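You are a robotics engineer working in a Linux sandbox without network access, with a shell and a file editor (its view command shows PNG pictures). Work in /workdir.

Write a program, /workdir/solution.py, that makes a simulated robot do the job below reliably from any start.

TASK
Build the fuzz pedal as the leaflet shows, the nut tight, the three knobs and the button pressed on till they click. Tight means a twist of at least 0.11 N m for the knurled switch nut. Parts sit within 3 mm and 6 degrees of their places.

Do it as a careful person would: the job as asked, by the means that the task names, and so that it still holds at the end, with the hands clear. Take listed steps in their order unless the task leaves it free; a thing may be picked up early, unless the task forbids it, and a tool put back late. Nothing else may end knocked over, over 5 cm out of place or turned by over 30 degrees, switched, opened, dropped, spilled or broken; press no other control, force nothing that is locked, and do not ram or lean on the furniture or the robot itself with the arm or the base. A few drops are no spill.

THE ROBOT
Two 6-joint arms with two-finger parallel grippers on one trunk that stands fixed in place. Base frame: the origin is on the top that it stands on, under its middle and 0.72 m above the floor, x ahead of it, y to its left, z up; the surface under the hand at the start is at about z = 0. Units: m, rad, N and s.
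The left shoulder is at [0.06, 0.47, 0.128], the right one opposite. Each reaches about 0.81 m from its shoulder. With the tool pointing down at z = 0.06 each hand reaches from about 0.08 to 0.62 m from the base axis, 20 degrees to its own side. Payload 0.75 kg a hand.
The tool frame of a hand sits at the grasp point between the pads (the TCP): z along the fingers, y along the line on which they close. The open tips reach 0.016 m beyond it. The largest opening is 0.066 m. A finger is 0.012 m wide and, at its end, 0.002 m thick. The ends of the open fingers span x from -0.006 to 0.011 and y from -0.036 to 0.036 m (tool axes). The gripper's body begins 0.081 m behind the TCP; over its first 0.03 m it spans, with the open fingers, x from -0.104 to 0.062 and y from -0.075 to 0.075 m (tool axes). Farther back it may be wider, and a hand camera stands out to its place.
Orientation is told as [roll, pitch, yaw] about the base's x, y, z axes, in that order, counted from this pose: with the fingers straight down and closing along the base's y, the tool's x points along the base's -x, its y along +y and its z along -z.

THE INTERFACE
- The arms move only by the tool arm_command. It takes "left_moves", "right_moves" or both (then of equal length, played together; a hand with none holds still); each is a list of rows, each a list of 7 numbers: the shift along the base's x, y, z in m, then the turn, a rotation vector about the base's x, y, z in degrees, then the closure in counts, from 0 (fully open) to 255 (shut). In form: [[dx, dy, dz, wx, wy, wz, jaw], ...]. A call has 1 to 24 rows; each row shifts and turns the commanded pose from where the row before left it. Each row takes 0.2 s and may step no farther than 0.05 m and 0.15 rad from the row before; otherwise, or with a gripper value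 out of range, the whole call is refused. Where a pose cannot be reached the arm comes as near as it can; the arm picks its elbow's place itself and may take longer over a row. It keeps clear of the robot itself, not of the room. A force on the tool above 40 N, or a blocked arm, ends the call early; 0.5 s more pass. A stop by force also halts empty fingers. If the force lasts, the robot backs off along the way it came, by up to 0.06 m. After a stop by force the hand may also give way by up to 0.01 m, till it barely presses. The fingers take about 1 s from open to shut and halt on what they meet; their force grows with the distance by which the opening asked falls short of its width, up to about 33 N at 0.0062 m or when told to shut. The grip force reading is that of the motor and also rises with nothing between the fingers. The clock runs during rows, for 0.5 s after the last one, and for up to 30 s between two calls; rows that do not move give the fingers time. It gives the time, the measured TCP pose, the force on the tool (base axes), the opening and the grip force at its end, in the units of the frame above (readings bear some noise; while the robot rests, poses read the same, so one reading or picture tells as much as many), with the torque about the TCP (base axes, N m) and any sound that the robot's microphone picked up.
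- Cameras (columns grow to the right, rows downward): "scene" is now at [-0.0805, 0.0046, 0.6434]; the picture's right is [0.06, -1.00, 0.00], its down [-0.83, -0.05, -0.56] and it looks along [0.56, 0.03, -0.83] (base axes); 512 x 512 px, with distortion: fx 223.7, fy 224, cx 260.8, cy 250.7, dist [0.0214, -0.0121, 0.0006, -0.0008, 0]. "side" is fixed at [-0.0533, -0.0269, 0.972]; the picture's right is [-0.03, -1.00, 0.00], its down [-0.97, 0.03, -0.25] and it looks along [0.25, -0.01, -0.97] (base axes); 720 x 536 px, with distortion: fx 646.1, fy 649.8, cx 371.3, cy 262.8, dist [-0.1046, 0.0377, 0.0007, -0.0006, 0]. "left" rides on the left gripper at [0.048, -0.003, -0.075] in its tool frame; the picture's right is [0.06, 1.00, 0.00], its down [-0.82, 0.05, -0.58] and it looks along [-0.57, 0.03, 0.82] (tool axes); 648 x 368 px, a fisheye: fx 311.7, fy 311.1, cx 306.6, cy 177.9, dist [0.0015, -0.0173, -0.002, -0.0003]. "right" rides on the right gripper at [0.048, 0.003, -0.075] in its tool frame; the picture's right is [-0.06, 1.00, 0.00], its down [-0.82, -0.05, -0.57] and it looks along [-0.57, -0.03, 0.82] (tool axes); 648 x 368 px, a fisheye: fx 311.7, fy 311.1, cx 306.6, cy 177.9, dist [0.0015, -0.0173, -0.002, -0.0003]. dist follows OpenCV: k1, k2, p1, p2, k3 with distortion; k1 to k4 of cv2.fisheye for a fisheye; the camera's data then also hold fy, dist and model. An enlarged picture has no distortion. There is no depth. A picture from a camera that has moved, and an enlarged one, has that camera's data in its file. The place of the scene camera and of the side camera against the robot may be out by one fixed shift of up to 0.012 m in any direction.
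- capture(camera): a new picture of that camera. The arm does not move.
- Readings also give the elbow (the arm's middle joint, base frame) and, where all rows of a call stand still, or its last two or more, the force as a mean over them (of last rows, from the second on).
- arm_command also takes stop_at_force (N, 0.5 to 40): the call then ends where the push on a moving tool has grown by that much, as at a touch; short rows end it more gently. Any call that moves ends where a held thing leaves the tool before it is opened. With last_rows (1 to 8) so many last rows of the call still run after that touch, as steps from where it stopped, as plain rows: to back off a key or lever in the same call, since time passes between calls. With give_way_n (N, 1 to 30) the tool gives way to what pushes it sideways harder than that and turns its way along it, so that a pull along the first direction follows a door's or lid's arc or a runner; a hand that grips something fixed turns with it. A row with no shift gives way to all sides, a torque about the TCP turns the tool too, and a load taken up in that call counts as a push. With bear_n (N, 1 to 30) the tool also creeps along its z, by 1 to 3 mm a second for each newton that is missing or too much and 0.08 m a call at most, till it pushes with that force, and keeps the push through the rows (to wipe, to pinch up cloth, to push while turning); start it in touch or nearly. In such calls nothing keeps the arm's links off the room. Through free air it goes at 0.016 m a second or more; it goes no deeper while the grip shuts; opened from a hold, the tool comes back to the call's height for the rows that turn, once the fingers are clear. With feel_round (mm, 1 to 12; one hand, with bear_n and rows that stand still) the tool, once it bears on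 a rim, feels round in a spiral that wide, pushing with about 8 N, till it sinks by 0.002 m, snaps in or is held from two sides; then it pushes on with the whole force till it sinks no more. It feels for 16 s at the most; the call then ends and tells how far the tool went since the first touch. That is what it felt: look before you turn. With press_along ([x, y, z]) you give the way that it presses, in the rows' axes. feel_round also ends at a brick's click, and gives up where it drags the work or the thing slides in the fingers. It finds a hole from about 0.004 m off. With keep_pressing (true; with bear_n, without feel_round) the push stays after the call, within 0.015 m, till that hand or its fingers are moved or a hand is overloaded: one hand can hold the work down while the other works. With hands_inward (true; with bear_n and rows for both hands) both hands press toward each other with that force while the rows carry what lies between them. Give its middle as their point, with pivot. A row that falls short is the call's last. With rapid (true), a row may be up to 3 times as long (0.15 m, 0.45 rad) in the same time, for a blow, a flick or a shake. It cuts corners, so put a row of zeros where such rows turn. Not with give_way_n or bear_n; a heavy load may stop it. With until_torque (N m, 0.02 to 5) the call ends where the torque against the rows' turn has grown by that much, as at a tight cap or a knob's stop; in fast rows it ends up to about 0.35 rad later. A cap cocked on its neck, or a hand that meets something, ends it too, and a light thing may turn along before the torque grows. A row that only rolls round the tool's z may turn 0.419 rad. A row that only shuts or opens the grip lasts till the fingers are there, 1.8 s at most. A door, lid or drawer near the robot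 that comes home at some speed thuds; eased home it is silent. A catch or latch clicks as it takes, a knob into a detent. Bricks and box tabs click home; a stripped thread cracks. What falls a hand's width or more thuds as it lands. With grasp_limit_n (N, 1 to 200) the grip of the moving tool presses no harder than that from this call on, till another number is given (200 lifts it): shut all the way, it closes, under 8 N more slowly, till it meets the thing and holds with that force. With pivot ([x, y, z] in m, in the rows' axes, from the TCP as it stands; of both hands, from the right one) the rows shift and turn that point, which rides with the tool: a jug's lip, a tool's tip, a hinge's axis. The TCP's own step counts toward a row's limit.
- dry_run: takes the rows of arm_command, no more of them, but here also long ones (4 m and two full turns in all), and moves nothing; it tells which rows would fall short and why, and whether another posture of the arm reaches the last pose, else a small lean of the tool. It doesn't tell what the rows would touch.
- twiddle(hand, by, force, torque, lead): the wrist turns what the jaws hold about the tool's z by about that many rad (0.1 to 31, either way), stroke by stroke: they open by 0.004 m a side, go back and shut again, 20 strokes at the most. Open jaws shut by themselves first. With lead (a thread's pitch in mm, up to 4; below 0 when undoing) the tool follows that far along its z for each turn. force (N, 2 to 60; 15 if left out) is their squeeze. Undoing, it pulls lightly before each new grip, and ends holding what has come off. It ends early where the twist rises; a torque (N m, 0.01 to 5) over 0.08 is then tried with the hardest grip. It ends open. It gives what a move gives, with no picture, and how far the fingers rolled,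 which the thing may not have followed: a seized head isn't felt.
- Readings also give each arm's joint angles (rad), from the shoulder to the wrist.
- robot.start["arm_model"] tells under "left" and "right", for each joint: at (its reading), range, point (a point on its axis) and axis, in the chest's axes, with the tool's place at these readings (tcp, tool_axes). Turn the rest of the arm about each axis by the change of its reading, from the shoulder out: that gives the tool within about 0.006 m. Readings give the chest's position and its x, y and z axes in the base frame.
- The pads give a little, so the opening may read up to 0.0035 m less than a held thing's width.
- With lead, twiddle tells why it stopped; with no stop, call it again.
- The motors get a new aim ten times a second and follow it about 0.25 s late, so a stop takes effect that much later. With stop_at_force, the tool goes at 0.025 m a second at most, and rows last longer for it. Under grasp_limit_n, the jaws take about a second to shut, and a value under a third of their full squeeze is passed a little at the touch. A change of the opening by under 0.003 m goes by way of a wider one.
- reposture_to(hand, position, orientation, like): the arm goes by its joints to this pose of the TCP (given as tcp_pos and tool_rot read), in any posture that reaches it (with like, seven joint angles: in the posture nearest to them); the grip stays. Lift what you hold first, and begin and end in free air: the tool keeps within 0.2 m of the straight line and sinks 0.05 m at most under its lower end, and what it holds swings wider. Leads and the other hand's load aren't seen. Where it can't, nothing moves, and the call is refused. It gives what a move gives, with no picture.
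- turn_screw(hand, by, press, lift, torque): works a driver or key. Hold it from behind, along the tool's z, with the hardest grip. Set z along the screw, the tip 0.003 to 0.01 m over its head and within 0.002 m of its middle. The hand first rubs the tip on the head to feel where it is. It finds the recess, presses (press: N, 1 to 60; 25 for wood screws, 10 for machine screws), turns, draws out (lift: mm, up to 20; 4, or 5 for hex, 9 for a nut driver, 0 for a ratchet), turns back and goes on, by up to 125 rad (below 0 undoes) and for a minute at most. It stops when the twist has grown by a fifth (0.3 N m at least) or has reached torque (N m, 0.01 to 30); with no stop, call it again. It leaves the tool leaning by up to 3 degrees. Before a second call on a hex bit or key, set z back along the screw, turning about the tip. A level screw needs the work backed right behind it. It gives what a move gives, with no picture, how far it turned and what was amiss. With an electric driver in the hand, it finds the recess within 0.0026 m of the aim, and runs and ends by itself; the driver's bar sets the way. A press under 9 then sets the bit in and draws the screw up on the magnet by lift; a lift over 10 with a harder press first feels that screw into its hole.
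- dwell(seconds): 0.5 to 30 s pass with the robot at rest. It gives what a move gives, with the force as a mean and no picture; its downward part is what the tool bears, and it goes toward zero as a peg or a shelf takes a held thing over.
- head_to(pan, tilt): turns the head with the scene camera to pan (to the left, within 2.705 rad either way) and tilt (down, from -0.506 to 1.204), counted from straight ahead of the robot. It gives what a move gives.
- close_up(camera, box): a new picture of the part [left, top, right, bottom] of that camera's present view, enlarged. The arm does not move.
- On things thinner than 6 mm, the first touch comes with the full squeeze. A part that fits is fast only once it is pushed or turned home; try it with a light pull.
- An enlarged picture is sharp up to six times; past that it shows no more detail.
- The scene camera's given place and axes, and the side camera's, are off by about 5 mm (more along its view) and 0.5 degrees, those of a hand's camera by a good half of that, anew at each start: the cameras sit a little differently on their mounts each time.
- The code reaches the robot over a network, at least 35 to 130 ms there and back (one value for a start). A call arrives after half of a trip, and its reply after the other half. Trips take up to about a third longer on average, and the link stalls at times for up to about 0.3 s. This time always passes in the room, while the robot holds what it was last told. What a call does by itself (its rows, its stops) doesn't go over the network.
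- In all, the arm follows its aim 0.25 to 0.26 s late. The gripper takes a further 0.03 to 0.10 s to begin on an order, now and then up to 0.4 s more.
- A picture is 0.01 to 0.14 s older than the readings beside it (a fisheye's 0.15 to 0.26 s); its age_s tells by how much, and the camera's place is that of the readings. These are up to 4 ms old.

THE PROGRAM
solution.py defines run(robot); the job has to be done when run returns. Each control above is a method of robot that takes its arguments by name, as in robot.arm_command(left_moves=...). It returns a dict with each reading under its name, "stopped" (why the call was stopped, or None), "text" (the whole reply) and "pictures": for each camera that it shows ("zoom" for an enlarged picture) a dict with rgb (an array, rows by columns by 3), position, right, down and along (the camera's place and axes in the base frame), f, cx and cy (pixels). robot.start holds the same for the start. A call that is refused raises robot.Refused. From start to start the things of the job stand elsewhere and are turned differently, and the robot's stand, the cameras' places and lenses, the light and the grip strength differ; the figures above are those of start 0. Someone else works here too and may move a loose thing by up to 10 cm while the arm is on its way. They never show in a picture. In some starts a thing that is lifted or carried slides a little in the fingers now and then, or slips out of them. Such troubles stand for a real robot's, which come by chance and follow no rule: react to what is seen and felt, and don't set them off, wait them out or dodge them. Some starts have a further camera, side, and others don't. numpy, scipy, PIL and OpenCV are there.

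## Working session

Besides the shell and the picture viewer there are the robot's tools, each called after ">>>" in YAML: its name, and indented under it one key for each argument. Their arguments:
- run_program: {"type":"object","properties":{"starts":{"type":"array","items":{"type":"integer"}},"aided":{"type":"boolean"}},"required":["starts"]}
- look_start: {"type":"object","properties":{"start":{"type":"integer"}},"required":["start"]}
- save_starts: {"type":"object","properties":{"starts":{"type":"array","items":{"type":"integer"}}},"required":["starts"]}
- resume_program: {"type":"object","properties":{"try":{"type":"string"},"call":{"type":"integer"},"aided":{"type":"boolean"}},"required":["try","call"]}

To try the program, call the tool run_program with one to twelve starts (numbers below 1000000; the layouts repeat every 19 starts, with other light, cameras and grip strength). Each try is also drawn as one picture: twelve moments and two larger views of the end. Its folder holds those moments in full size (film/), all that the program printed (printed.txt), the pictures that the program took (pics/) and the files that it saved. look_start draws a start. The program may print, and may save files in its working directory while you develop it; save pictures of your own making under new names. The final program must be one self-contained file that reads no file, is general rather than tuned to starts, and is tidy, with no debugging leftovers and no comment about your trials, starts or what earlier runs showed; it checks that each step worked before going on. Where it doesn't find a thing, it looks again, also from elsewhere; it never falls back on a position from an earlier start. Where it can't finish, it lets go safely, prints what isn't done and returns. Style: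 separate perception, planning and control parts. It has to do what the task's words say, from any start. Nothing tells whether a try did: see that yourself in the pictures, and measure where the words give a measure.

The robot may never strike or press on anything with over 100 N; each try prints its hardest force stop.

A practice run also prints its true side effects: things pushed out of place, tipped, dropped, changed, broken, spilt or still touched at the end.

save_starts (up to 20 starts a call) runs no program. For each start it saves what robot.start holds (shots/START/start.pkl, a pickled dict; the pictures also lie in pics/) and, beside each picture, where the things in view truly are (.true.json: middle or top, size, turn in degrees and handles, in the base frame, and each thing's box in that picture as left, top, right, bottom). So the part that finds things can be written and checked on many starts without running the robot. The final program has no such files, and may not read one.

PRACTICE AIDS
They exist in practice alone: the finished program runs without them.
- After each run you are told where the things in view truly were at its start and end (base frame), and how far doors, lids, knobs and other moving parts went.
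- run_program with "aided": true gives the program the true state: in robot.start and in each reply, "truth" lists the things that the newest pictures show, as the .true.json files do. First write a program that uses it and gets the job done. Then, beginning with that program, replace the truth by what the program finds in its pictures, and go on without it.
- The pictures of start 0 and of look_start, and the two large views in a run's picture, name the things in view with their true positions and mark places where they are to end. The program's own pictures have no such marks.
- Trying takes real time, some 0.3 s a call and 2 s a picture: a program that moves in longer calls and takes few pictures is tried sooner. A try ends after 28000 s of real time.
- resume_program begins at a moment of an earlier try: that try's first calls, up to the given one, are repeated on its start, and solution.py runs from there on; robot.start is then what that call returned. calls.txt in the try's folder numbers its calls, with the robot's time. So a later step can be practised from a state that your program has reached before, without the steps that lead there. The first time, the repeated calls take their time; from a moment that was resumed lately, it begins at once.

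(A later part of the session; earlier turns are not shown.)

```bash
cd /workdir; cat src/80_steps.py
```

```text
# ======================================================================================
# Control: the job
# ======================================================================================

class Job:
    """Builds the pedal one small step at a time, each chosen from what is now believed."""

    PITCH = 1.0 * MM        # of the switch's thread
    ROUND_NUT = 34          # mm, the opening with which the fingers come down round the nut

    def __init__(self, robot):
        self.robot, self.belief = robot, Belief()
        self.arms = {hand: Arm(robot, self.belief, hand) for hand in HANDS}
        self.arm = self.arms["left"]        # the arm at work; the other one is parked
        self.survey = None
        self.done, self.failed_grasps = set(), {name: [] for name in PARTS}
        self.survey_due = False             # whether the table is not as it was last seen
        self.tight_signs = 0
        self.bearing = 16                   # N, with which the pedal is held down while the nut is tightened
        fixtures = {"post": (pillar((40, 30, 700)), (0, 0, 0)), "post's foot": (pillar((48, 0, 30)), (0, 0, 0))}
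        for hand, arm in self.arms.items():
            fixtures[hand + " foot"] = pillar((115, 0, 20), (80, 20, 190)), arm.chain.points[0] * (1, 1, 0)
        for name, (shape, place) in fixtures.items():
            self.belief.shapes[name] = shape
            self.belief.place(name, None, pose(place), spread(0.1 * MM, 0.01 * DEG))

    def remaining(self):
        return [name for name in PARTS if name not in self.done]

    def build(self):
        self.clear_view()
        self.survey = Survey(self.robot, self.belief)
        table = self.survey.table_map()
        self.survey.furnish(table)
        self.survey.update(table)
        self.work()

    def work(self):
        troubled, steps = False, 0
        while self.remaining() and steps < 16:
            name = self.remaining()[0]
            try:
                if troubled:
                    self.recover()
                troubled = False
                self.advance(name)
            except (Trouble, self.robot.Refused) as trouble:
                print(f"{trouble}; trying again")
                troubled = True
            steps = 0 if name in self.done else steps + 1

    def let_go(self):
        """Set down whatever is still held, and take the hand away."""
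        arm = self.arm
        for _ in range(3):
            try:
                self.get_clear()
                if arm.load:
                    self.set_down(arm.load, self.as_it_hangs(arm.load), anyhow=True)
                self.park(arm)
                return
            except (Trouble, self.robot.Refused) as trouble:
                print(trouble)

    def advance(self, name):
        """Do whatever the next part now needs."""
        if self.arm.load:
            self.deliver(self.arm.load)
        elif name not in self.belief.shapes or "base" not in self.belief.shapes:
            self.search(name if "base" in self.belief.shapes else "base")
        elif name == "base":
            self.prepare_base()
        elif self.belief.parent[name] != "base":
            self.pick(name)
        elif name == "nut":
            self.screw_nut()
        elif name in CLICKING:
            self.press_home(name)

    # ---- keeping track of things

    def park(self, arm):
        arm.travel(pose((0.27, (1 if arm.hand == "left" else -1) * 0.44, 0.2), DOWN))

    def clear_view(self):
        """From the start: draw each hand back, away from what hangs over the table, and park it."""
        for hand, arm in self.arms.items():
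            side = 1 if hand == "left" else -1
            _, y, z = arm.tool[:3, 3]
            if side * y < 0.3:
                arm.travel(pose((0.2, y, z), DOWN))
                arm.travel(pose((0.2, side * 0.3, 0.2), DOWN))
            self.park(arm)

    def use(self, hand):
        if self.arm.hand != hand:
            self.park(self.arm)
        self.arm = self.arms[hand]
        return self.arm

    def forget(self, name, why):
        """Give up the believed place of a part; returns the trouble to raise."""
        self.belief.attach(name, None)
        self.belief.shapes.pop(name, None)
        self.done.discard(name)
        return Trouble(f"the {PARTS[name].label} {why}")

    def get_clear(self):
        """Lift the hand off the work, with the part if it still holds one."""
        arm = self.arm
        arm.ease()
        if arm.load and arm.width < arm.held_width - 5:
            print(self.forget(arm.load, "has left the fingers"))
        if not arm.load:
            arm.set_jaws(min(max(arm.opening, arm.width + 8), FULL_OPENING))
        if arm.tool[2, 3] < 0.12:
            arm.glide(shifted(arm.tool, 0.05 * EZ))

    def recover(self):
        """After any trouble: get the hand clear and survey the table again."""
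        self.get_clear()
        if self.survey_due or not self.arm.load:
            self.park(self.arm)
            self.survey.update(self.survey.table_map())
            self.survey_due = False
        if "base" in self.belief.shapes and "shell" not in self.done and self.base_lies_badly():
            self.done.discard("base")

    def search(self, name):
        """Look for a part with each hand's camera in turn."""
        self.survey.mistaken.clear()
        stations = (0.25, 0.45, 30), (0.3, 0.25, 45), (0.2, 0.08, 45), (0.2, 0.15, 135), (0.22, 0.25, 170)
        for hand, (x, y, turn) in itertools.product(sorted(HANDS, key=self.handicaps(1).get), stations):
            arm = self.use(hand)
            arm.travel(ready_pose(hand, x, y, 0.17, turn))
            u, v = arm.camera.centre
            view = arm.camera.close_up([u - 200, 0, u + 200, v + 25])       # the part that the fingers leave free
            self.survey.update(TableMap([view], self.belief.pose(arm.camera.name)), arm.camera.name)
            if name in self.belief.shapes:
                return
        raise Trouble(f"the {PARTS[name].label} is nowhere to be seen")

    def inspect(self, name):
        """Look at a loose part from close by."""
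        camera = self.arm.camera
        if camera.finger_sightings < 2:
            camera.find_fingers()
        if name in self.survey.rough or not camera.look(name):
            if not camera.recognise(name):
                self.survey.mistaken.append((name, self.belief.pose(name)[:3, 3] * (1, 1, 0)))
                raise self.forget(name, "is not where it was seen")
            self.survey.rough.discard(name)

    def watch(self, name):
        """Look at a part that the hand holds, nears or has just let go, which may have shifted; returns whether it was seen."""
        arm = self.arm
        if arm.camera.look(name, (spread(0.5 * MM, 1.5 * DEG), spread(3 * MM, 8 * DEG))):
            return True
        return name == arm.load and arm.camera.find_among(name, swung(arm.tool, self.belief.pose(name)))

    def watch_pedal(self, name):
        """Look at what shows where a part belongs on the pedal, which may have been pushed."""
        belief, camera = self.belief, self.arm.camera
        covered = belief.parent.get("shell") == "base"
        for loose in ("shell", "board") if covered else ():
            belief.loosen(loose, sliding(0.2))
        outside = "shell" if covered else "board" if name == "shell" else "base"
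        seen = camera.look(outside, (sliding(1), sliding(6), spread(4 * MM, 4 * DEG)), "base")
        if covered and not seen:
            seen = camera.find_among("shell", turned_about_switch(belief.pose("shell")), "base")
        if outside != "base":
            inside = camera.look("board" if name in SHAFTS else "switch", [sliding(0.2 if seen else 2)], "base")
            seen = seen or (inside and not covered)
        return seen

    def find_pedal(self, name):
        if not self.watch_pedal(name):
            self.belief.shapes.pop("base")
            self.survey_due = True
            raise Trouble("the pedal is not where it was seen")

    def lies_flat(self, name, under=None, height=0.0):
        information = np.diag(np.array([0, 0, 1 / (0.4 * MM), 1 / (0.2 * DEG), 1 / (0.2 * DEG), 0]) ** 2)
        self.belief.observe(name, under, shifted(levelled(self.belief.pose(name, under)), height * EZ), information)

    # ---- taking and setting down

    def base_lies_badly(self):
        belief = self.belief
        cost = place_cost(belief, Room(belief, ["base", *belief.riders("base")]), "base", belief.pose("base"))[0]
        return tilt_of(belief.pose("base")) > 7 * DEG or (cost > 2 and cost > free_places(belief, "base", 1)[0].cost + 2.5)

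    def prepare_base(self):
        """Leave the base where it is if both hands can work on it there, else take it up."""
        belief = self.belief
        if self.base_lies_badly():
            self.pick("base")
            return
        for hand in sorted(HANDS, key=self.handicaps(1).get):
            cost, _, tool = choose_stance(belief, lookouts(apply(belief.pose("base"), (0, 0, 0.04))), FULL_OPENING, {hand: 0})
            if cost < 10:
                self.use(hand).travel(tool)
                self.inspect("base")
                if tilt_of(belief.pose("base")) > 7 * DEG:
                    return
                self.lies_flat("base")
        belief.shapes["switch"] = switch_shape(Shape(0.8))
        belief.place("switch", "base", pose(), spread(0.05 * MM, 0.05 * DEG))
        self.done.add("base")

    def seat(self, name):
        """Where a part belongs."""
        if name in SHAFTS:
            return self.belief.pose("board") @ inverse(seat_of("board")) @ seat_of(name)
        return self.belief.pose("base") @ seat_of(name)

    def goals(self, name):
        """Where a part may be set down: its seat if its turn has come, or else a place on the mat for a new grip."""
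        if name == "base":
            return free_places(self.belief, name, 12)
        part, tilt = PARTS[name], tilt_of(self.belief.pose(name))
        goals = []
        if name == self.remaining()[0] and "base" in self.belief.shapes and tilt < 40 * DEG:
            any_turn = part.round or (name in SHAFTS and name in self.survey.rough)
            seat = shifted(self.seat(name), (name in RINGS) * part.stops[-1][0] * MM * EZ)
            goals += [Goal(frame, 0, True) for frame in spun(seat, range(0, 360, 15) if any_turn else (0,))]
        for place in free_places(self.belief, name, 2):
            turned = spun(place.frame, range(0, 360, 180 if name in LARGE else 45))
            goals += [Goal(frame, 7 + place.cost) for frame in turned]
            if tilt > 110 * DEG:
                goals += [Goal(frame @ resting(name, roll), 12 + place.cost) for frame in turned for roll in (90, -90)]
        return goals

    def handicaps(self, other_hand_cost):
        return {hand: other_hand_cost * (hand != self.arm.hand) for hand in HANDS}

    def plan_grasp(self, name, other_hand_cost):
        return choose_grasp(self.belief, name, self.goals(name), self.handicaps(other_hand_cost), self.failed_grasps[name])

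    def pick(self, name):
        belief = self.belief
        grasp = self.plan_grasp(name, 0.2)
        for _ in range(2):
            if grasp is None:
                middle = apply(belief.pose(name), belief.shapes[name].middle())
                _, hand, *tools = choose_stance(belief, lookouts(middle), FULL_OPENING, self.handicaps(0.2))
            else:
                hand, tools = grasp.hand, [backed(belief.pose(name) @ grasp.tool, back) for back in (0.075, 0.06, 0.045)]
            self.use(hand).opening = FULL_OPENING if grasp is None else grasp.opening
            with self.trying(name, grasp):
                self.arm.travel(*tools)
            self.inspect(name)
            if name not in ("base", *CLICKING) and name == self.remaining()[0] and self.take_as_placed(name):
                return
            grasp = self.plan_grasp(name, 2.0)
            if grasp is None:
                raise self.forget(name, "cannot be taken as it seems to lie")
            if grasp.hand == hand:
                break
        with self.trying(name, grasp):
            self.take(name, grasp)

    @contextlib.contextmanager
    def trying(self, name, grasp):
        """Remember a grasp as one to avoid if trouble comes of it."""
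        try:
            yield
        except Trouble:
            self.failed_grasps[name] += [grasp] if grasp else []
            raise

    def take(self, name, grasp):
        arm, belief = self.use(grasp.hand), self.belief
        arm.opening = grasp.opening
        clear = apply(inverse(grasp.tool), belief.shapes[name].corners())[:, 2].min() * -1 + 0.024
        arm.travel(backed(belief.pose(name) @ grasp.tool, clear + 0.01))
        self.inspect(name)
        arm.settle(backed(belief.pose(name) @ grasp.tool, clear), 1.2 * MM, 4 * MM, 1.5 * DEG)
        arm.glide(backed(belief.pose(name) @ grasp.tool, 0.002))
        self.watch(name)
        arm.settle(belief.pose(name) @ grasp.tool, 1.0 * MM, 1.3 * MM, 1.2 * DEG, tries=5)
        arm.set_jaws(0)
        if abs(arm.width - grasp.width + 1) > 3.5:
            arm.opening = grasp.opening
            raise self.forget(name, "is not well between the fingers")
        arm.held_width = arm.width
        belief.attach(name, arm.hand)
        belief.loosen(name, spread(1.0 * MM, 3 * DEG))
        arm.glide(shifted(arm.tool, 0.04 * EZ), 0.08)

    def deliver(self, name):
        """Take the carried part to its seat or, where this grip does not allow that, to a free place."""
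        arm, belief = self.arm, self.belief
        if arm.width < arm.held_width - 5:
            raise Trouble(f"the {PARTS[name].label} is slipping")
        goals = self.goals(name) if self.watch(name) else []
        goal = choose_goal(Room(belief), belief.true_chain(arm.hand), belief.pose(arm.hand, name), round(arm.width), goals, {})[1]
        if goal is None:
            self.set_down(name, self.as_it_hangs(name))
        elif goal.is_seat:
            self.insert(name, yaw_of(inverse(self.seat(name)) @ goal.frame))
        else:
            self.set_down(name, goal.frame)

    def as_it_hangs(self, name):
        """The pose in which the carried part, or a fingertip, meets the mat at a free place under an upright hand."""
        tool = pose(free_places(self.belief, name, 1)[0].frame[:3, 3], ready_pose(self.arm.hand)[:3, :3])
        lowest = apply(tool, self.arm.balls()[:, :3])[:, 2].min()
        return shifted(tool, -lowest * EZ) @ self.belief.pose(name, self.arm.hand)

    def holding_at(self, frame, height):
        """The tool pose that holds the carried part this high over a pose."""
        return shifted(frame, height * EZ) @ inverse(self.belief.pose(self.arm.load, self.arm.hand))

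    def height_over(self, frame):
        return self.belief.pose(self.arm.load)[2, 3] - frame[2, 3]

    def lower(self, frame, lowest):
        """Bring the carried part down in short steps, to this height or a click; returns False if it is held up."""
        arm, clicks, stalls = self.arm, self.arm.clicks, 0
        for _ in range(16):
            height = self.height_over(frame)
            if height < lowest + 1 * MM or arm.clicks > clicks:
                return True
            if stalls > 1:
                break
            arm.glide(self.holding_at(frame, max(height - 3.5 * MM, lowest - 0.5 * MM)))
            stalls += (height - self.height_over(frame) < 2 * MM) * int(max(arm.push, 0) / arm.TOUCH)
        return False

    def release(self, name, parent):
        arm = self.arm
        arm.ease()
        arm.set_jaws(min(arm.width + 7, FULL_OPENING))
        self.belief.attach(name, parent)
        arm.glide(backed(arm.tool, 0.045), 0.08)

    def set_down(self, name, frame, anyhow=False):
        self.arm.travel(self.holding_at(frame, 0.035))
        self.watch(name)
        self.arm.glide(self.holding_at(frame, 0.01))
        self.lower(frame, -0.015)
        if self.height_over(frame) > 8 * MM and not anyhow:
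            self.survey_due = True
            raise Trouble(f"something lies where the {PARTS[name].label} was to go")
        self.release(name, None)
        self.belief.loosen(name, spread(2 * MM, 5 * DEG))
        self.belief.shapes[name] = plain_shape(name)
        self.survey.rough.add(name)
        self.inspect(name)

    # ---- fitting

    def insert(self, name, turn):
        """Line the carried part up over its seat, turned so about its axis, and lower it home."""
        arm, part = self.arm, PARTS[name]

        def seat():
            return self.seat(name) @ pose(rotation=rot(turn * EZ))

        first = part.stops[0][0] * MM
        hover = self.holding_at(seat(), max(first + 0.016, 0.07 - part.seat[2] * MM))
        if name == "shell":     # from straight above it would hide the pedal from the camera
            aside = 0.075 * hover[:3, 1] * np.sign(hover[:2, 1] @ (arm.chain.points[0] - hover[:3, 3])[:2])
            arm.travel(*(shifted(hover, side * aside + rise * EZ) for rise in (0, 0.025) for side in (1, -1)))
        else:
            arm.travel(hover)
        self.find_pedal(name)
        self.watch(name)
        if name == "shell":
            arm.travel(self.holding_at(seat(), 0.066))
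        clicks, self.tight_signs = arm.clicks, 0
        for _ in range(4):
            arm.glide(self.holding_at(seat(), first + 0.002))
            if all(self.line_up(name, seat, *stop) for stop in np.array(part.stops) * MM) and self.bring_home(name, seat):
                self.release(name, "base")
                self.check_seat(name, arm.clicks > clicks)
                return
            arm.glide(shifted(arm.tool, (first + 0.014 - self.height_over(seat())) * EZ))
            self.check_hold(name, seat)
        raise Trouble(f"the {part.label} does not go on")

    def check_hold(self, name, seat):
        self.watch_pedal(name)
        if not self.watch(name) or lean_cost(self.holding_at(seat(), 0)) > 4:
            raise Trouble(f"the {PARTS[name].label} has shifted in the fingers")

    def line_up(self, name, seat, height, tolerance):
        """Hold the carried part this high over its seat, as both are seen from there; returns False if it is held up."""
        if not self.lower(seat(), height + 1 * MM):
            return False
        for _ in range(1 if tolerance > 0.5 * MM else 4):
            self.check_hold(name, seat)
            if self.arm.settle(self.holding_at(seat(), height), tolerance, 2 * MM, 1.2 * DEG, tries=6):
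                break
        return True

    def bring_home(self, name, seat):
        """Lower the lined-up part, feeling round where it is held up; returns whether it may be let go."""
        arm, clicks = self.arm, self.arm.clicks
        if name in RINGS:
            return True
        if not self.lower(seat(), 4 * MM) and name in ("shell", *CLICKING):
            arm.bear(8, feel_round=3)
        if arm.clicks == clicks:
            if not self.watch(name) or tilt_of(self.belief.pose(name, "base")) > 5 * DEG:
                return False        # it has caught on something and tips in the fingers
            self.lower(seat(), -8 * MM)
        if name in ("battery", "shell") and self.watch(name) and self.height_over(seat()) > 2 * MM:
            arm.bear(8, feel_round=2)       # it stands on one of the base's ribs
        if arm.clicks == clicks and name in CLICKING and self.height_over(seat()) < 5 * MM:
            arm.bear(12)
        return arm.clicks > clicks or (self.watch(name) and self.height_over(seat()) < 2.5 * MM)

    def misfit(self, name):
        """How far a part is beside its seat, above it, and turned from it."""
        between = inverse(self.seat(name)) @ self.belief.pose(name)
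        angle = tilt_of(between) if PARTS[name].round else np.linalg.norm(rotvec(between[:3, :3]))
        return np.hypot(*between[:2, 3]), between[2, 3], angle

    def take_as_placed(self, name):
        """Count a part to the pedal if it sits as it should, short of screwing or pressing it home."""
        aside, above, angle = self.misfit(name)
        allowed = {"nut": 7.5, **dict.fromkeys(CLICKING, 5)}.get(name, 1.8) * MM
        sits = aside < 2.6 * MM and -3 * MM < above < allowed and angle < (8 if PARTS[name].round else 5) * DEG
        self.belief.attach(name, "base" if sits else None)
        if sits and name not in ("nut", *CLICKING):
            self.lies_flat(name, "base", PARTS[name].seat[2] * MM)
            self.done.add(name)
        return sits

    def check_seat(self, name, clicked):
        """See whether a part that was let go sits as it should; if not, it counts as loose again."""
        belief = self.belief
        self.watch_pedal(name)
        if name in RINGS:
            sink = belief.pose(name)[2, 3] - self.seat(name)[2, 3] - (0.0055 if name == "nut" else 0)
            belief.restate(name, inverse(belief.pose(name)) @ shifted(belief.pose(name), -sink * EZ))
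            belief.loosen(name, spread(np.array([1, 1, 4]) * MM, 4 * DEG))
        seen = self.watch(name) or (name in RINGS and self.arm.camera.find_among(name, cocked(belief.pose("base"))))
        if clicked and name in CLICKING and self.misfit(name)[1] < 2.5 * MM:
            self.done.add(name)
        elif not seen:
            raise self.forget(name, "is not to be seen on the pedal")
        elif not self.take_as_placed(name):
            print(f"the {PARTS[name].label} does not sit right; taking it up again")

    def upright_tool(self, name, height):
        """The hand that best stands upright on a part's axis with its pads at this height over the seat, and its pose."""
        tools = spun(shifted(self.seat(name), height * EZ) @ pose(rotation=DOWN), range(0, 360, 30))
        return choose_stance(self.belief, [tool @ pose(-PADS) for tool in tools], self.ROUND_NUT * (name == "nut"),
                             self.handicaps(0.5), [name, "base", "switch"])[1:]

    def press_home(self, name):
        """Press on a knob or the button with the shut fingertips till it clicks."""
        hand, tool = self.upright_tool(name, PARTS[name].shape.bounds()[1][2] + 0.005)
        arm = self.use(hand)
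        arm.opening = 2
        arm.travel(backed(tool, 0.025))
        self.find_pedal(name)
        hand, tool = self.upright_tool(name, PARTS[name].shape.bounds()[1][2] + 0.005)
        arm.settle(backed(tool, 0.005))
        clicks = arm.clicks
        for force in (8, 15, 25):
            if arm.clicks == clicks:
                arm.send([], still=12, bear_n=force)
        arm.opening = 40
        arm.glide(backed(arm.tool, 0.035))
        self.find_pedal(name)
        if arm.clicks > clicks or (self.watch(name) and self.misfit(name)[1] < 1.2 * MM):
            self.done.add(name)
        else:
            self.belief.attach(name, None)

    # ---- the nut

    def nut_stance(self, height):
        """The tool pose, at the present turn of the hand, this far over a grip on the nut."""
        place = np.r_[self.seat("nut")[:2, 3], self.belief.pose("nut")[2, 3] + 0.018 + height]
        return pose(place, rot(yaw_of(self.arm.tool @ pose(rotation=DOWN)) * EZ) @ DOWN)

    def take_nut(self):
        """From above the nut, wind the wrist back and grip it; returns how high it stands over its seat."""
        arm, belief = self.arm, self.belief
        arm.wind_back()
        self.find_pedal("nut")
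        belief.loosen("nut", spread(np.array([0, 0, 1]) * MM, 0))
        if not self.watch("nut"):
            raise Trouble("the nut is not to be seen")
        if self.misfit("nut")[1] < 6.5 * MM:    # it is round the bush
            centred = seat_of("nut") @ pose(rotation=rot(yaw_of(belief.local["nut"]) * EZ))
            belief.observe("nut", "base", centred, np.diag(np.array([1, 1, 0, 0, 0, 0]) / (0.2 * MM) ** 2))
        arm.settle(self.nut_stance(0.01), 2 * MM, 8 * MM, 2 * DEG)
        arm.glide(self.nut_stance(0.001))
        self.watch("nut")
        arm.settle(self.nut_stance(0), 0.8 * MM, 1.0 * MM, 1.0 * DEG, tries=6)
        arm.set_jaws(0)
        if not self.grips_nut():
            raise Trouble("the nut is not well between the fingers")
        return self.misfit("nut")[1]

    def grips_nut(self):
        return abs(self.arm.width - PARTS["nut"].grips[0].width + 1.5) < 2.5

    def leave_nut(self):
        """Open the fingers and lift them over the nut."""
        arm = self.arm
        arm.ease()
        arm.set_jaws(self.ROUND_NUT)
        arm.glide(shifted(arm.tool, 0.014 * EZ))

    def screw_nut(self):
        """Run the nut down its thread and tighten it.

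        Rubbing can pass for the twist of a tight nut, and the gap under it is too fine to go by
        alone, so the strokes go on till three signs from the two have come together.
        """
        hand, tool = self.upright_tool("nut", 0.016)
        arm, expected = self.use(hand), np.inf
        arm.opening = self.ROUND_NUT
        arm.travel(backed(tool, 0.025))
        for _ in range(18):
            gap = self.take_nut()
            way = min(gap, expected)
            if way > 1.0 * MM:
                arm.roll(min(5.4, 2 * np.pi * (way - 0.3 * MM) / self.PITCH), bear_n=3)
            else:
                self.tight_signs += int(self.tighten()) + int(gap < -0.2 * MM)
            expected = gap - 0.6 * self.PITCH
            self.leave_nut()
            if self.tight_signs >= 3:
                self.done.add("nut")
                arm.glide(shifted(arm.tool, 0.03 * EZ))
                self.find_pedal("nut")
                return
        raise Trouble("the nut does not run down")

    def tighten(self):
        """One stroke in short steps, bearing down so that the pedal stays put; returns whether the nut held fast.

        Where it does, the twist rises till the pedal turns along or the pads roll off the nut.
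        """
        arm, bearing = self.arm, {"bear_n": self.bearing, "keep_pressing": True}
        arm.send([], still=8, **bearing)
        twists, fast = [0.0], False
        while not fast and len(twists) < 15:
            before = arm.tool
            stopped = arm.roll(0.3, 0.06, **bearing)
            twists.append(arm.torque[2])
            if stopped or not self.grips_nut() or np.hypot(*(arm.tool - before)[:2, 3]) > 2 * MM:
                fast = max(twists[-2:]) > 0.23
                break
            lasting = np.mean(twists[-2:])
            fast = lasting > 0.3
            if not fast and lasting > 0.18 and arm.camera.turn_of("shell") > 8 * DEG:
                fast, self.bearing = lasting > 0.23, min(self.bearing + 4, 28)
                break
        if self.grips_nut():
            arm.send([], still=3, bear_n=2)
        return fast


def run(robot):
    job = Job(robot)
    try:
        job.build()
    except (Trouble, robot.Refused) as trouble:
        print(trouble)
    finally:
        job.let_go()
    left_over = [PARTS[name].label for name in job.remaining()]
    print("not done: " + ", ".join(left_over) if left_over else "the pedal is built")
```

```bash
cd /workdir; cat src/00_head.py src/10_geometry.py src/25_parts.py | cut -c1-220
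```

```text
"""Assemble the fuzz pedal: battery, circuit board, shell, washer, nut, three knobs, button.

The file has four parts: geometry helpers, perception (part models, edge fitting, the search of
the table, the estimate of where everything truly is), planning (kinematics, clearance, choice
of grasps) and control (arm servo, picking, fitting, the job itself).
Poses are 4x4 matrices; lengths are in metres unless a name or docstring says millimetres.
"""
import contextlib
import copy
import functools
import itertools
from dataclasses import dataclass, field

import cv2
import numpy as np
from scipy.linalg import block_diag
from scipy.spatial import ConvexHull
from scipy.spatial.transform import Rotation

MM = 1e-3
DEG = np.pi / 180
EX, EY, EZ = np.eye(3)
HANDS = ("left", "right")


# ======================================================================================
# Geometry
# ======================================================================================

def rot(vector):
    return cv2.Rodrigues(np.asarray(vector, float))[0]


def rotvec(matrix):
    return cv2.Rodrigues(np.array(matrix, float))[0][:, 0]


def pose(position=(0, 0, 0), rotation=np.eye(3)):
    out = np.eye(4)
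    out[:3, :3], out[:3, 3] = rotation, position
    return out


def inverse(frame):
    return pose(-frame[:3, :3].T @ frame[:3, 3], frame[:3, :3].T)


def apply(frame, points):
    return np.asarray(points, float) @ frame[:3, :3].T + frame[:3, 3]


def nudged(frame, step):
    """The frame shifted by step[:3] and turned by step[3:], both in its own axes."""
    return frame @ pose(step[:3], rot(step[3:]))


def offset(frame, other):
    """The step that `nudged` needs to bring `frame` to `other`."""
    between = inverse(frame) @ other
    return np.r_[between[:3, 3], rotvec(between[:3, :3])]


def shifted(frame, shift):
    """The frame moved along the outer axes."""
    return pose(frame[:3, 3] + shift, frame[:3, :3])


def spun(frame, turns):
    """The frame turned about its own z by each of these angles (degrees)."""
    return [frame @ pose(rotation=rot(turn * DEG * EZ)) for turn in turns]


def blend(first, second, share):
    turn = rotvec(second[:3, :3] @ first[:3, :3].T)
    return pose(first[:3, 3] + share * (second[:3, 3] - first[:3, 3]), rot(share * turn) @ first[:3, :3])


def skew(v):
    return np.array([[0, -v[2], v[1]], [v[2], 0, -v[0]], [-v[1], v[0], 0]])


def unit(vector):
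    vector = np.asarray(vector, float)
    return vector / np.maximum(np.linalg.norm(vector, axis=-1, keepdims=True), 1e-12)


def wrap(angle):
    return (angle + np.pi) % (2 * np.pi) - np.pi


def yaw_of(frame):
    return np.arctan2(frame[1, 0] - frame[0, 1], frame[0, 0] + frame[1, 1])


def tilt_of(frame):
    return np.arccos(np.clip(frame[2, 2], -1, 1))


def levelled(frame):
    """The frame laid flat on the table."""
    return pose((*frame[:2, 3], 0), rot(yaw_of(frame) * EZ))


def spread(shift, turn):
    """Covariance of a step with these standard deviations (a number or three for each)."""
    return np.diag(np.r_[np.broadcast_to(shift, 3), np.broadcast_to(turn, 3)] ** 2)


def sliding(amount):
    """Covariance of a slide over a level surface by about this many millimetres and degrees."""
    return spread(np.array([amount, amount, 0]) * MM, np.array([0, 0, amount]) * DEG)


def carried_over(between):
    """Matrix that turns a small step of a frame into the step of `frame @ between`."""
    back = between[:3, :3].T
    return np.block([[back, -back @ skew(between[:3, 3])], [np.zeros((3, 3)), back]])


# Part frames have their origin in the middle of the underside, with z up. The base's switch is at
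# its -y end; the battery's terminals face its +x; a knob's pointer lies along its +y.
SWITCH = (0, -39)
SHAFTS = {"red": (-16, 40), "cream": (16, 40), "blue": (0, 16)}


def base_shape():
    shape = Shape(2.0)
    shape.box((-28.6, 28.6), (-55.6, 55.6), (0, 3.9), side=0, foot=0.4)
    for y in (-25, 5):
        shape.box((-19.9, 19.9), (y - 0.72, y + 0.72), (3.9, 7.7), crease=0)
    for sign in (-1, 1):
        shape.box((sign * 25.7 - 0.72, sign * 25.7 + 0.72), (-17.9, -2.1), (3.9, 7.7), crease=0)
        shape.cone(sign * 19, 14, (3.9, 9.9), 3.9)
        shape.cone(sign * 19, 14, (9.9, 16), 2, top=0, foot=0)
        shape.cone(sign * 19, 14, (16, 20), (2, 0.7), top=0, foot=0)
    shape.box((-19.9, 19.9), (44.3, 49.2), (3.9, 9.9), top=0.6, side=0.6, foot=0.6)
    shape.box((-8.8, 8.8), (SWITCH[1] - 8.8, SWITCH[1] + 8.8), (3.9, 30), crease=0.2)
    return switch_shape(shape)


def switch_shape(shape):
    """Adds the switch's threaded bush and its plunger."""
    shape.cone(*SWITCH, (30, 43.5), 5.8, top=0.5, foot=0)
    shape.cone(*SWITCH, (43.5, 55.2), 4, foot=0, crease=0)
    shape.cone(*SWITCH, (55.2, 58), (4, 1.5), top=0, side=0.5, foot=0)
    return shape


def battery_shape():
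    shape = Shape(1.3)
    shape.box((-22.8, 22.8), (-12.62, 12.62), (0.35, 16.6), crease=0.1)
    shape.rectangle((9.4, 21.3), (-11.2, 11.2), 17.3)
    return shape


def board_shape():
    shape = Shape(1.3)
    shape.box((-24.4, 24.4), (-21.9, 21.9), (0.1, 1.5), side=0, crease=0.1)
    for sign in (-1, 1):
        shape.ring(sign * 19, -16, 1.5, 2.58)
    for x, y in SHAFTS.values():
        shape.cone(x, y - 30, (1.5, 20.05), 7.8, crease=0.2)
        shape.cone(x, y - 30, (20.05, 31.7), 3, top=0.7, foot=0.5, crease=0)
        shape.cone(x, y - 30, (31.7, 33.8), (3, 1.05), top=0.5, side=0.5, foot=0, crease=0)
    return shape


def shell_shape():
    shape = Shape(2.0)
    shape.box((-29, 29), (-56, 56), (0, 29), crease=0.6)
    shape.ring(*SWITCH, 29, 6.53)
    for x, y in SHAFTS.values():
        shape.ring(x, y, 29, 3.97)
    return shape


def ring_shape(outer, inner, height):
    shape = Shape(0.8)
    shape.cone(0, 0, (0, height), outer, crease=0.7)
    shape.ring(0, 0, height, inner)
    shape.bore(inner)
    return shape


def button_shape():
    shape = Shape(0.8)
    shape.cone(0, 0, (0, 10.8), 12)
    shape.ring(0, 0, 8, 12, weight=0.2, faces=[-EZ])
    shape.bore(4.3)
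    return shape


def knob_shape(pointer=True):
    shape = Shape(0.8)
    shape.cone(0, 0, (0, 14.4), 8.45, crease=0.2)
    shape.cone(0, 0, (14.4, 16), (8.45, 7), foot=0, crease=0.2)
    shape.ring(0, 0, 10.1, 8.45, weight=0.2, faces=[-EZ])
    shape.bore(3.3)
    if pointer:
        shape.rectangle((-0.82, 0.82), (0, 7), 16.2, weight=2)
    return shape


FULL_OPENING = 66.0                     # mm
PADS = np.array([2.4, 0, 11]) * MM      # the middle of the pads in the tool frame


@functools.lru_cache(maxsize=64)
def finger_shape(opening):
    """Both fingers in the tool frame, at an opening in millimetres, as the hand's camera sees them."""
    shape = Shape(1.0)
    for sign in (-1, 1):
        inner, outer = sign * opening / 2, sign * (opening / 2 + 1.46)
        shape.line((7.45, inner, 16), (-2.65, inner, 16), weight=3)
        shape.line((7.45, inner, 16), (7.45, outer, 16), weight=3)
        shape.line((-2.65, inner, 16), (-13.15, inner + sign * 2.91, -14))
        shape.line((7.45, outer, 16), (14.4, outer + sign * 10.44, -14))
        shape.hull([(2.4 + x * half, y, z) for x in (-1, 1) for half, y, z in (
            (4.8, inner + sign * 0.3, 15.7), (4.8, outer - sign * 0.3, 15.7),
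            (25, inner + sign * 6.2, -44), (17, outer + sign * 20, -44))])
    return shape


def tray_shape(length, width):
    shape = Shape(4.0)
    shape.box((-length / 2, length / 2), (-width / 2, width / 2), (0, 8), side=0, foot=0.5)
    return shape


def solid(x, y, z):
    shape = Shape(10.0)
    shape.hull(list(itertools.product(x, y, z)))
    return shape


def pillar(*steps):
    """Upright cylinders on one axis, each given as (radius, foot, top)."""
    shape = Shape(3.0)
    for radius, foot, top in steps:
        shape.cone(0, 0, (foot, top), radius)
    return shape


def microphone_shape():
    shape = pillar((23, 225, 280), (21, 280, 340), (26, 340, 356), (5, 356, 400))
    for height in (238, 252, 266):
        shape.ring(0, 0, height, 23, faces=[-EZ])
    return shape


def leaflet_shape():
    """The row of leaflets; the origin lies on their front foot line, and they lean back along x."""
    shape = Shape(10.0)
    shape.hull([(x, y, z) for y in (-900, 900) for x, z in ((0, 0), (200, 0), (200, 270), (95, 270))])
    return shape


@dataclass
class Grip:
    centre: tuple               # where the middle of the pads goes (mm)
    width: float                # of the part between the pads (mm)
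    turns: tuple = tuple(range(0, 360, 15))     # of the closing line from the part's y (degrees)
    cost: float = 0.0           # how much less good it is than the best grip


@dataclass
class Part:
    label: str
    shape: Shape
    grips: list
    seat: tuple = (0, 0, 0)     # its place on the base (mm)
    stops: list = ()            # just above each thing that guides it: height over its seat and aim's tolerance (mm)
    round: bool = False         # whether every turn about its axis looks and fits the same


def knob_part(colour):
    return Part(colour + " knob", knob_shape(), [Grip((0, 0, 9.5), 17)], (*SHAFTS[colour], 34), [(14, 1)])


PARTS = {
    "base": Part("base", base_shape(), [Grip((*SWITCH, 21), 17.6, (0, 180)), Grip((*SWITCH, 21), 17.6, (90, 270), 4)]),
    "battery": Part("battery", battery_shape(), [Grip((1, 0, 12), 48, (90, 270)), Grip((0, 0, 11), 26, (0, 180), 1)],
                    (-1, -10, 4), [(8, 1)]),
    "board": Part("circuit board", board_shape(), [Grip((0, 10, 13), 47.6, (90, 270)), Grip((0, -15, 15), 16, (90, 270), 3)],
                  (0, 30, 10), [(14, 0.8)]),
    "shell": Part("shell", shell_shape(), [Grip((0, -28, 19), 58, (90, 270)), Grip((0, 0, 19), 58, (90, 270), 2),
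                                           Grip((0, 28, 19), 58, (90, 270), 4)],
                  (0, 0, 4), [(31, 1.2), (18.5, 0.8)]),
    "washer": Part("washer", ring_shape(10.45, 6.5, 2.5), [Grip((0, 0, 2), 21), Grip((0, 0, 4.2), 21, cost=2)],
                   (*SWITCH, 33), [(29, 1.2), (13, 0.45)], True),
    "nut": Part("nut", ring_shape(10.5, 6.4, 8), [Grip((0, 0, 6.5), 21)], (*SWITCH, 35.5),
                [(26.5, 1.2), (10.5, 0.45)], True),
    "red": knob_part("red"),
    "cream": knob_part("cream"),
    "blue": knob_part("blue"),
    "button": Part("button", button_shape(), [Grip((0, 0, 7), 24)], (*SWITCH, 50), [(12, 1)], True),
}
RINGS = ("washer", "nut")       # they are let go at their last stop and slide down the bush
CLICKING = (*SHAFTS, "button")
PLAIN_KNOB = knob_shape(pointer=False)


def plain_shape(name):
    """A part's shape without what would tell how a knob is turned."""
    return PLAIN_KNOB if name in SHAFTS else PARTS[name].shape


def seat_of(name):
    return pose(np.array(PARTS[name].seat) * MM)


def swung(tool, frame):
    """The poses that a held part takes when it swings round the line between the pads."""
    pads = tool @ pose(PADS)
    return [pads @ pose(rotation=rot(swing * DEG * EY)) @ inverse(pads) @ frame for swing in range(-80, 81, 8)]


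def turned_about_switch(frame):
    """The poses that the shell takes when the pedal turns along with the nut."""
    switch = pose((*np.multiply(SWITCH, MM), 0))
    return [turned @ inverse(switch) for turned in spun(frame @ switch, range(-120, 25, 6))]


def cocked(base):
    """The poses of a ring that hangs askew on the end of the switch's bush."""
    top = base @ pose(np.array([*SWITCH, 43.5]) * MM)
    return [turned @ pose((0, 0.005, 0), rot(tilt * DEG * EX)) @ pose((0, -0.0065, 0))
            for turned in spun(top, range(0, 360, 30)) for tilt in (0, 18, 35)]


def resting(name, roll):
    """A part's pose on a level floor, with its middle over the origin, rolled over by so many degrees."""
    shape = PARTS[name].shape
    frame = pose(rotation=rot(roll * DEG * (EY if name == "shell" else EX)))
    return shifted(frame, -np.r_[apply(frame, shape.middle())[:2], apply(frame, shape.corners())[:, 2].min()])
```

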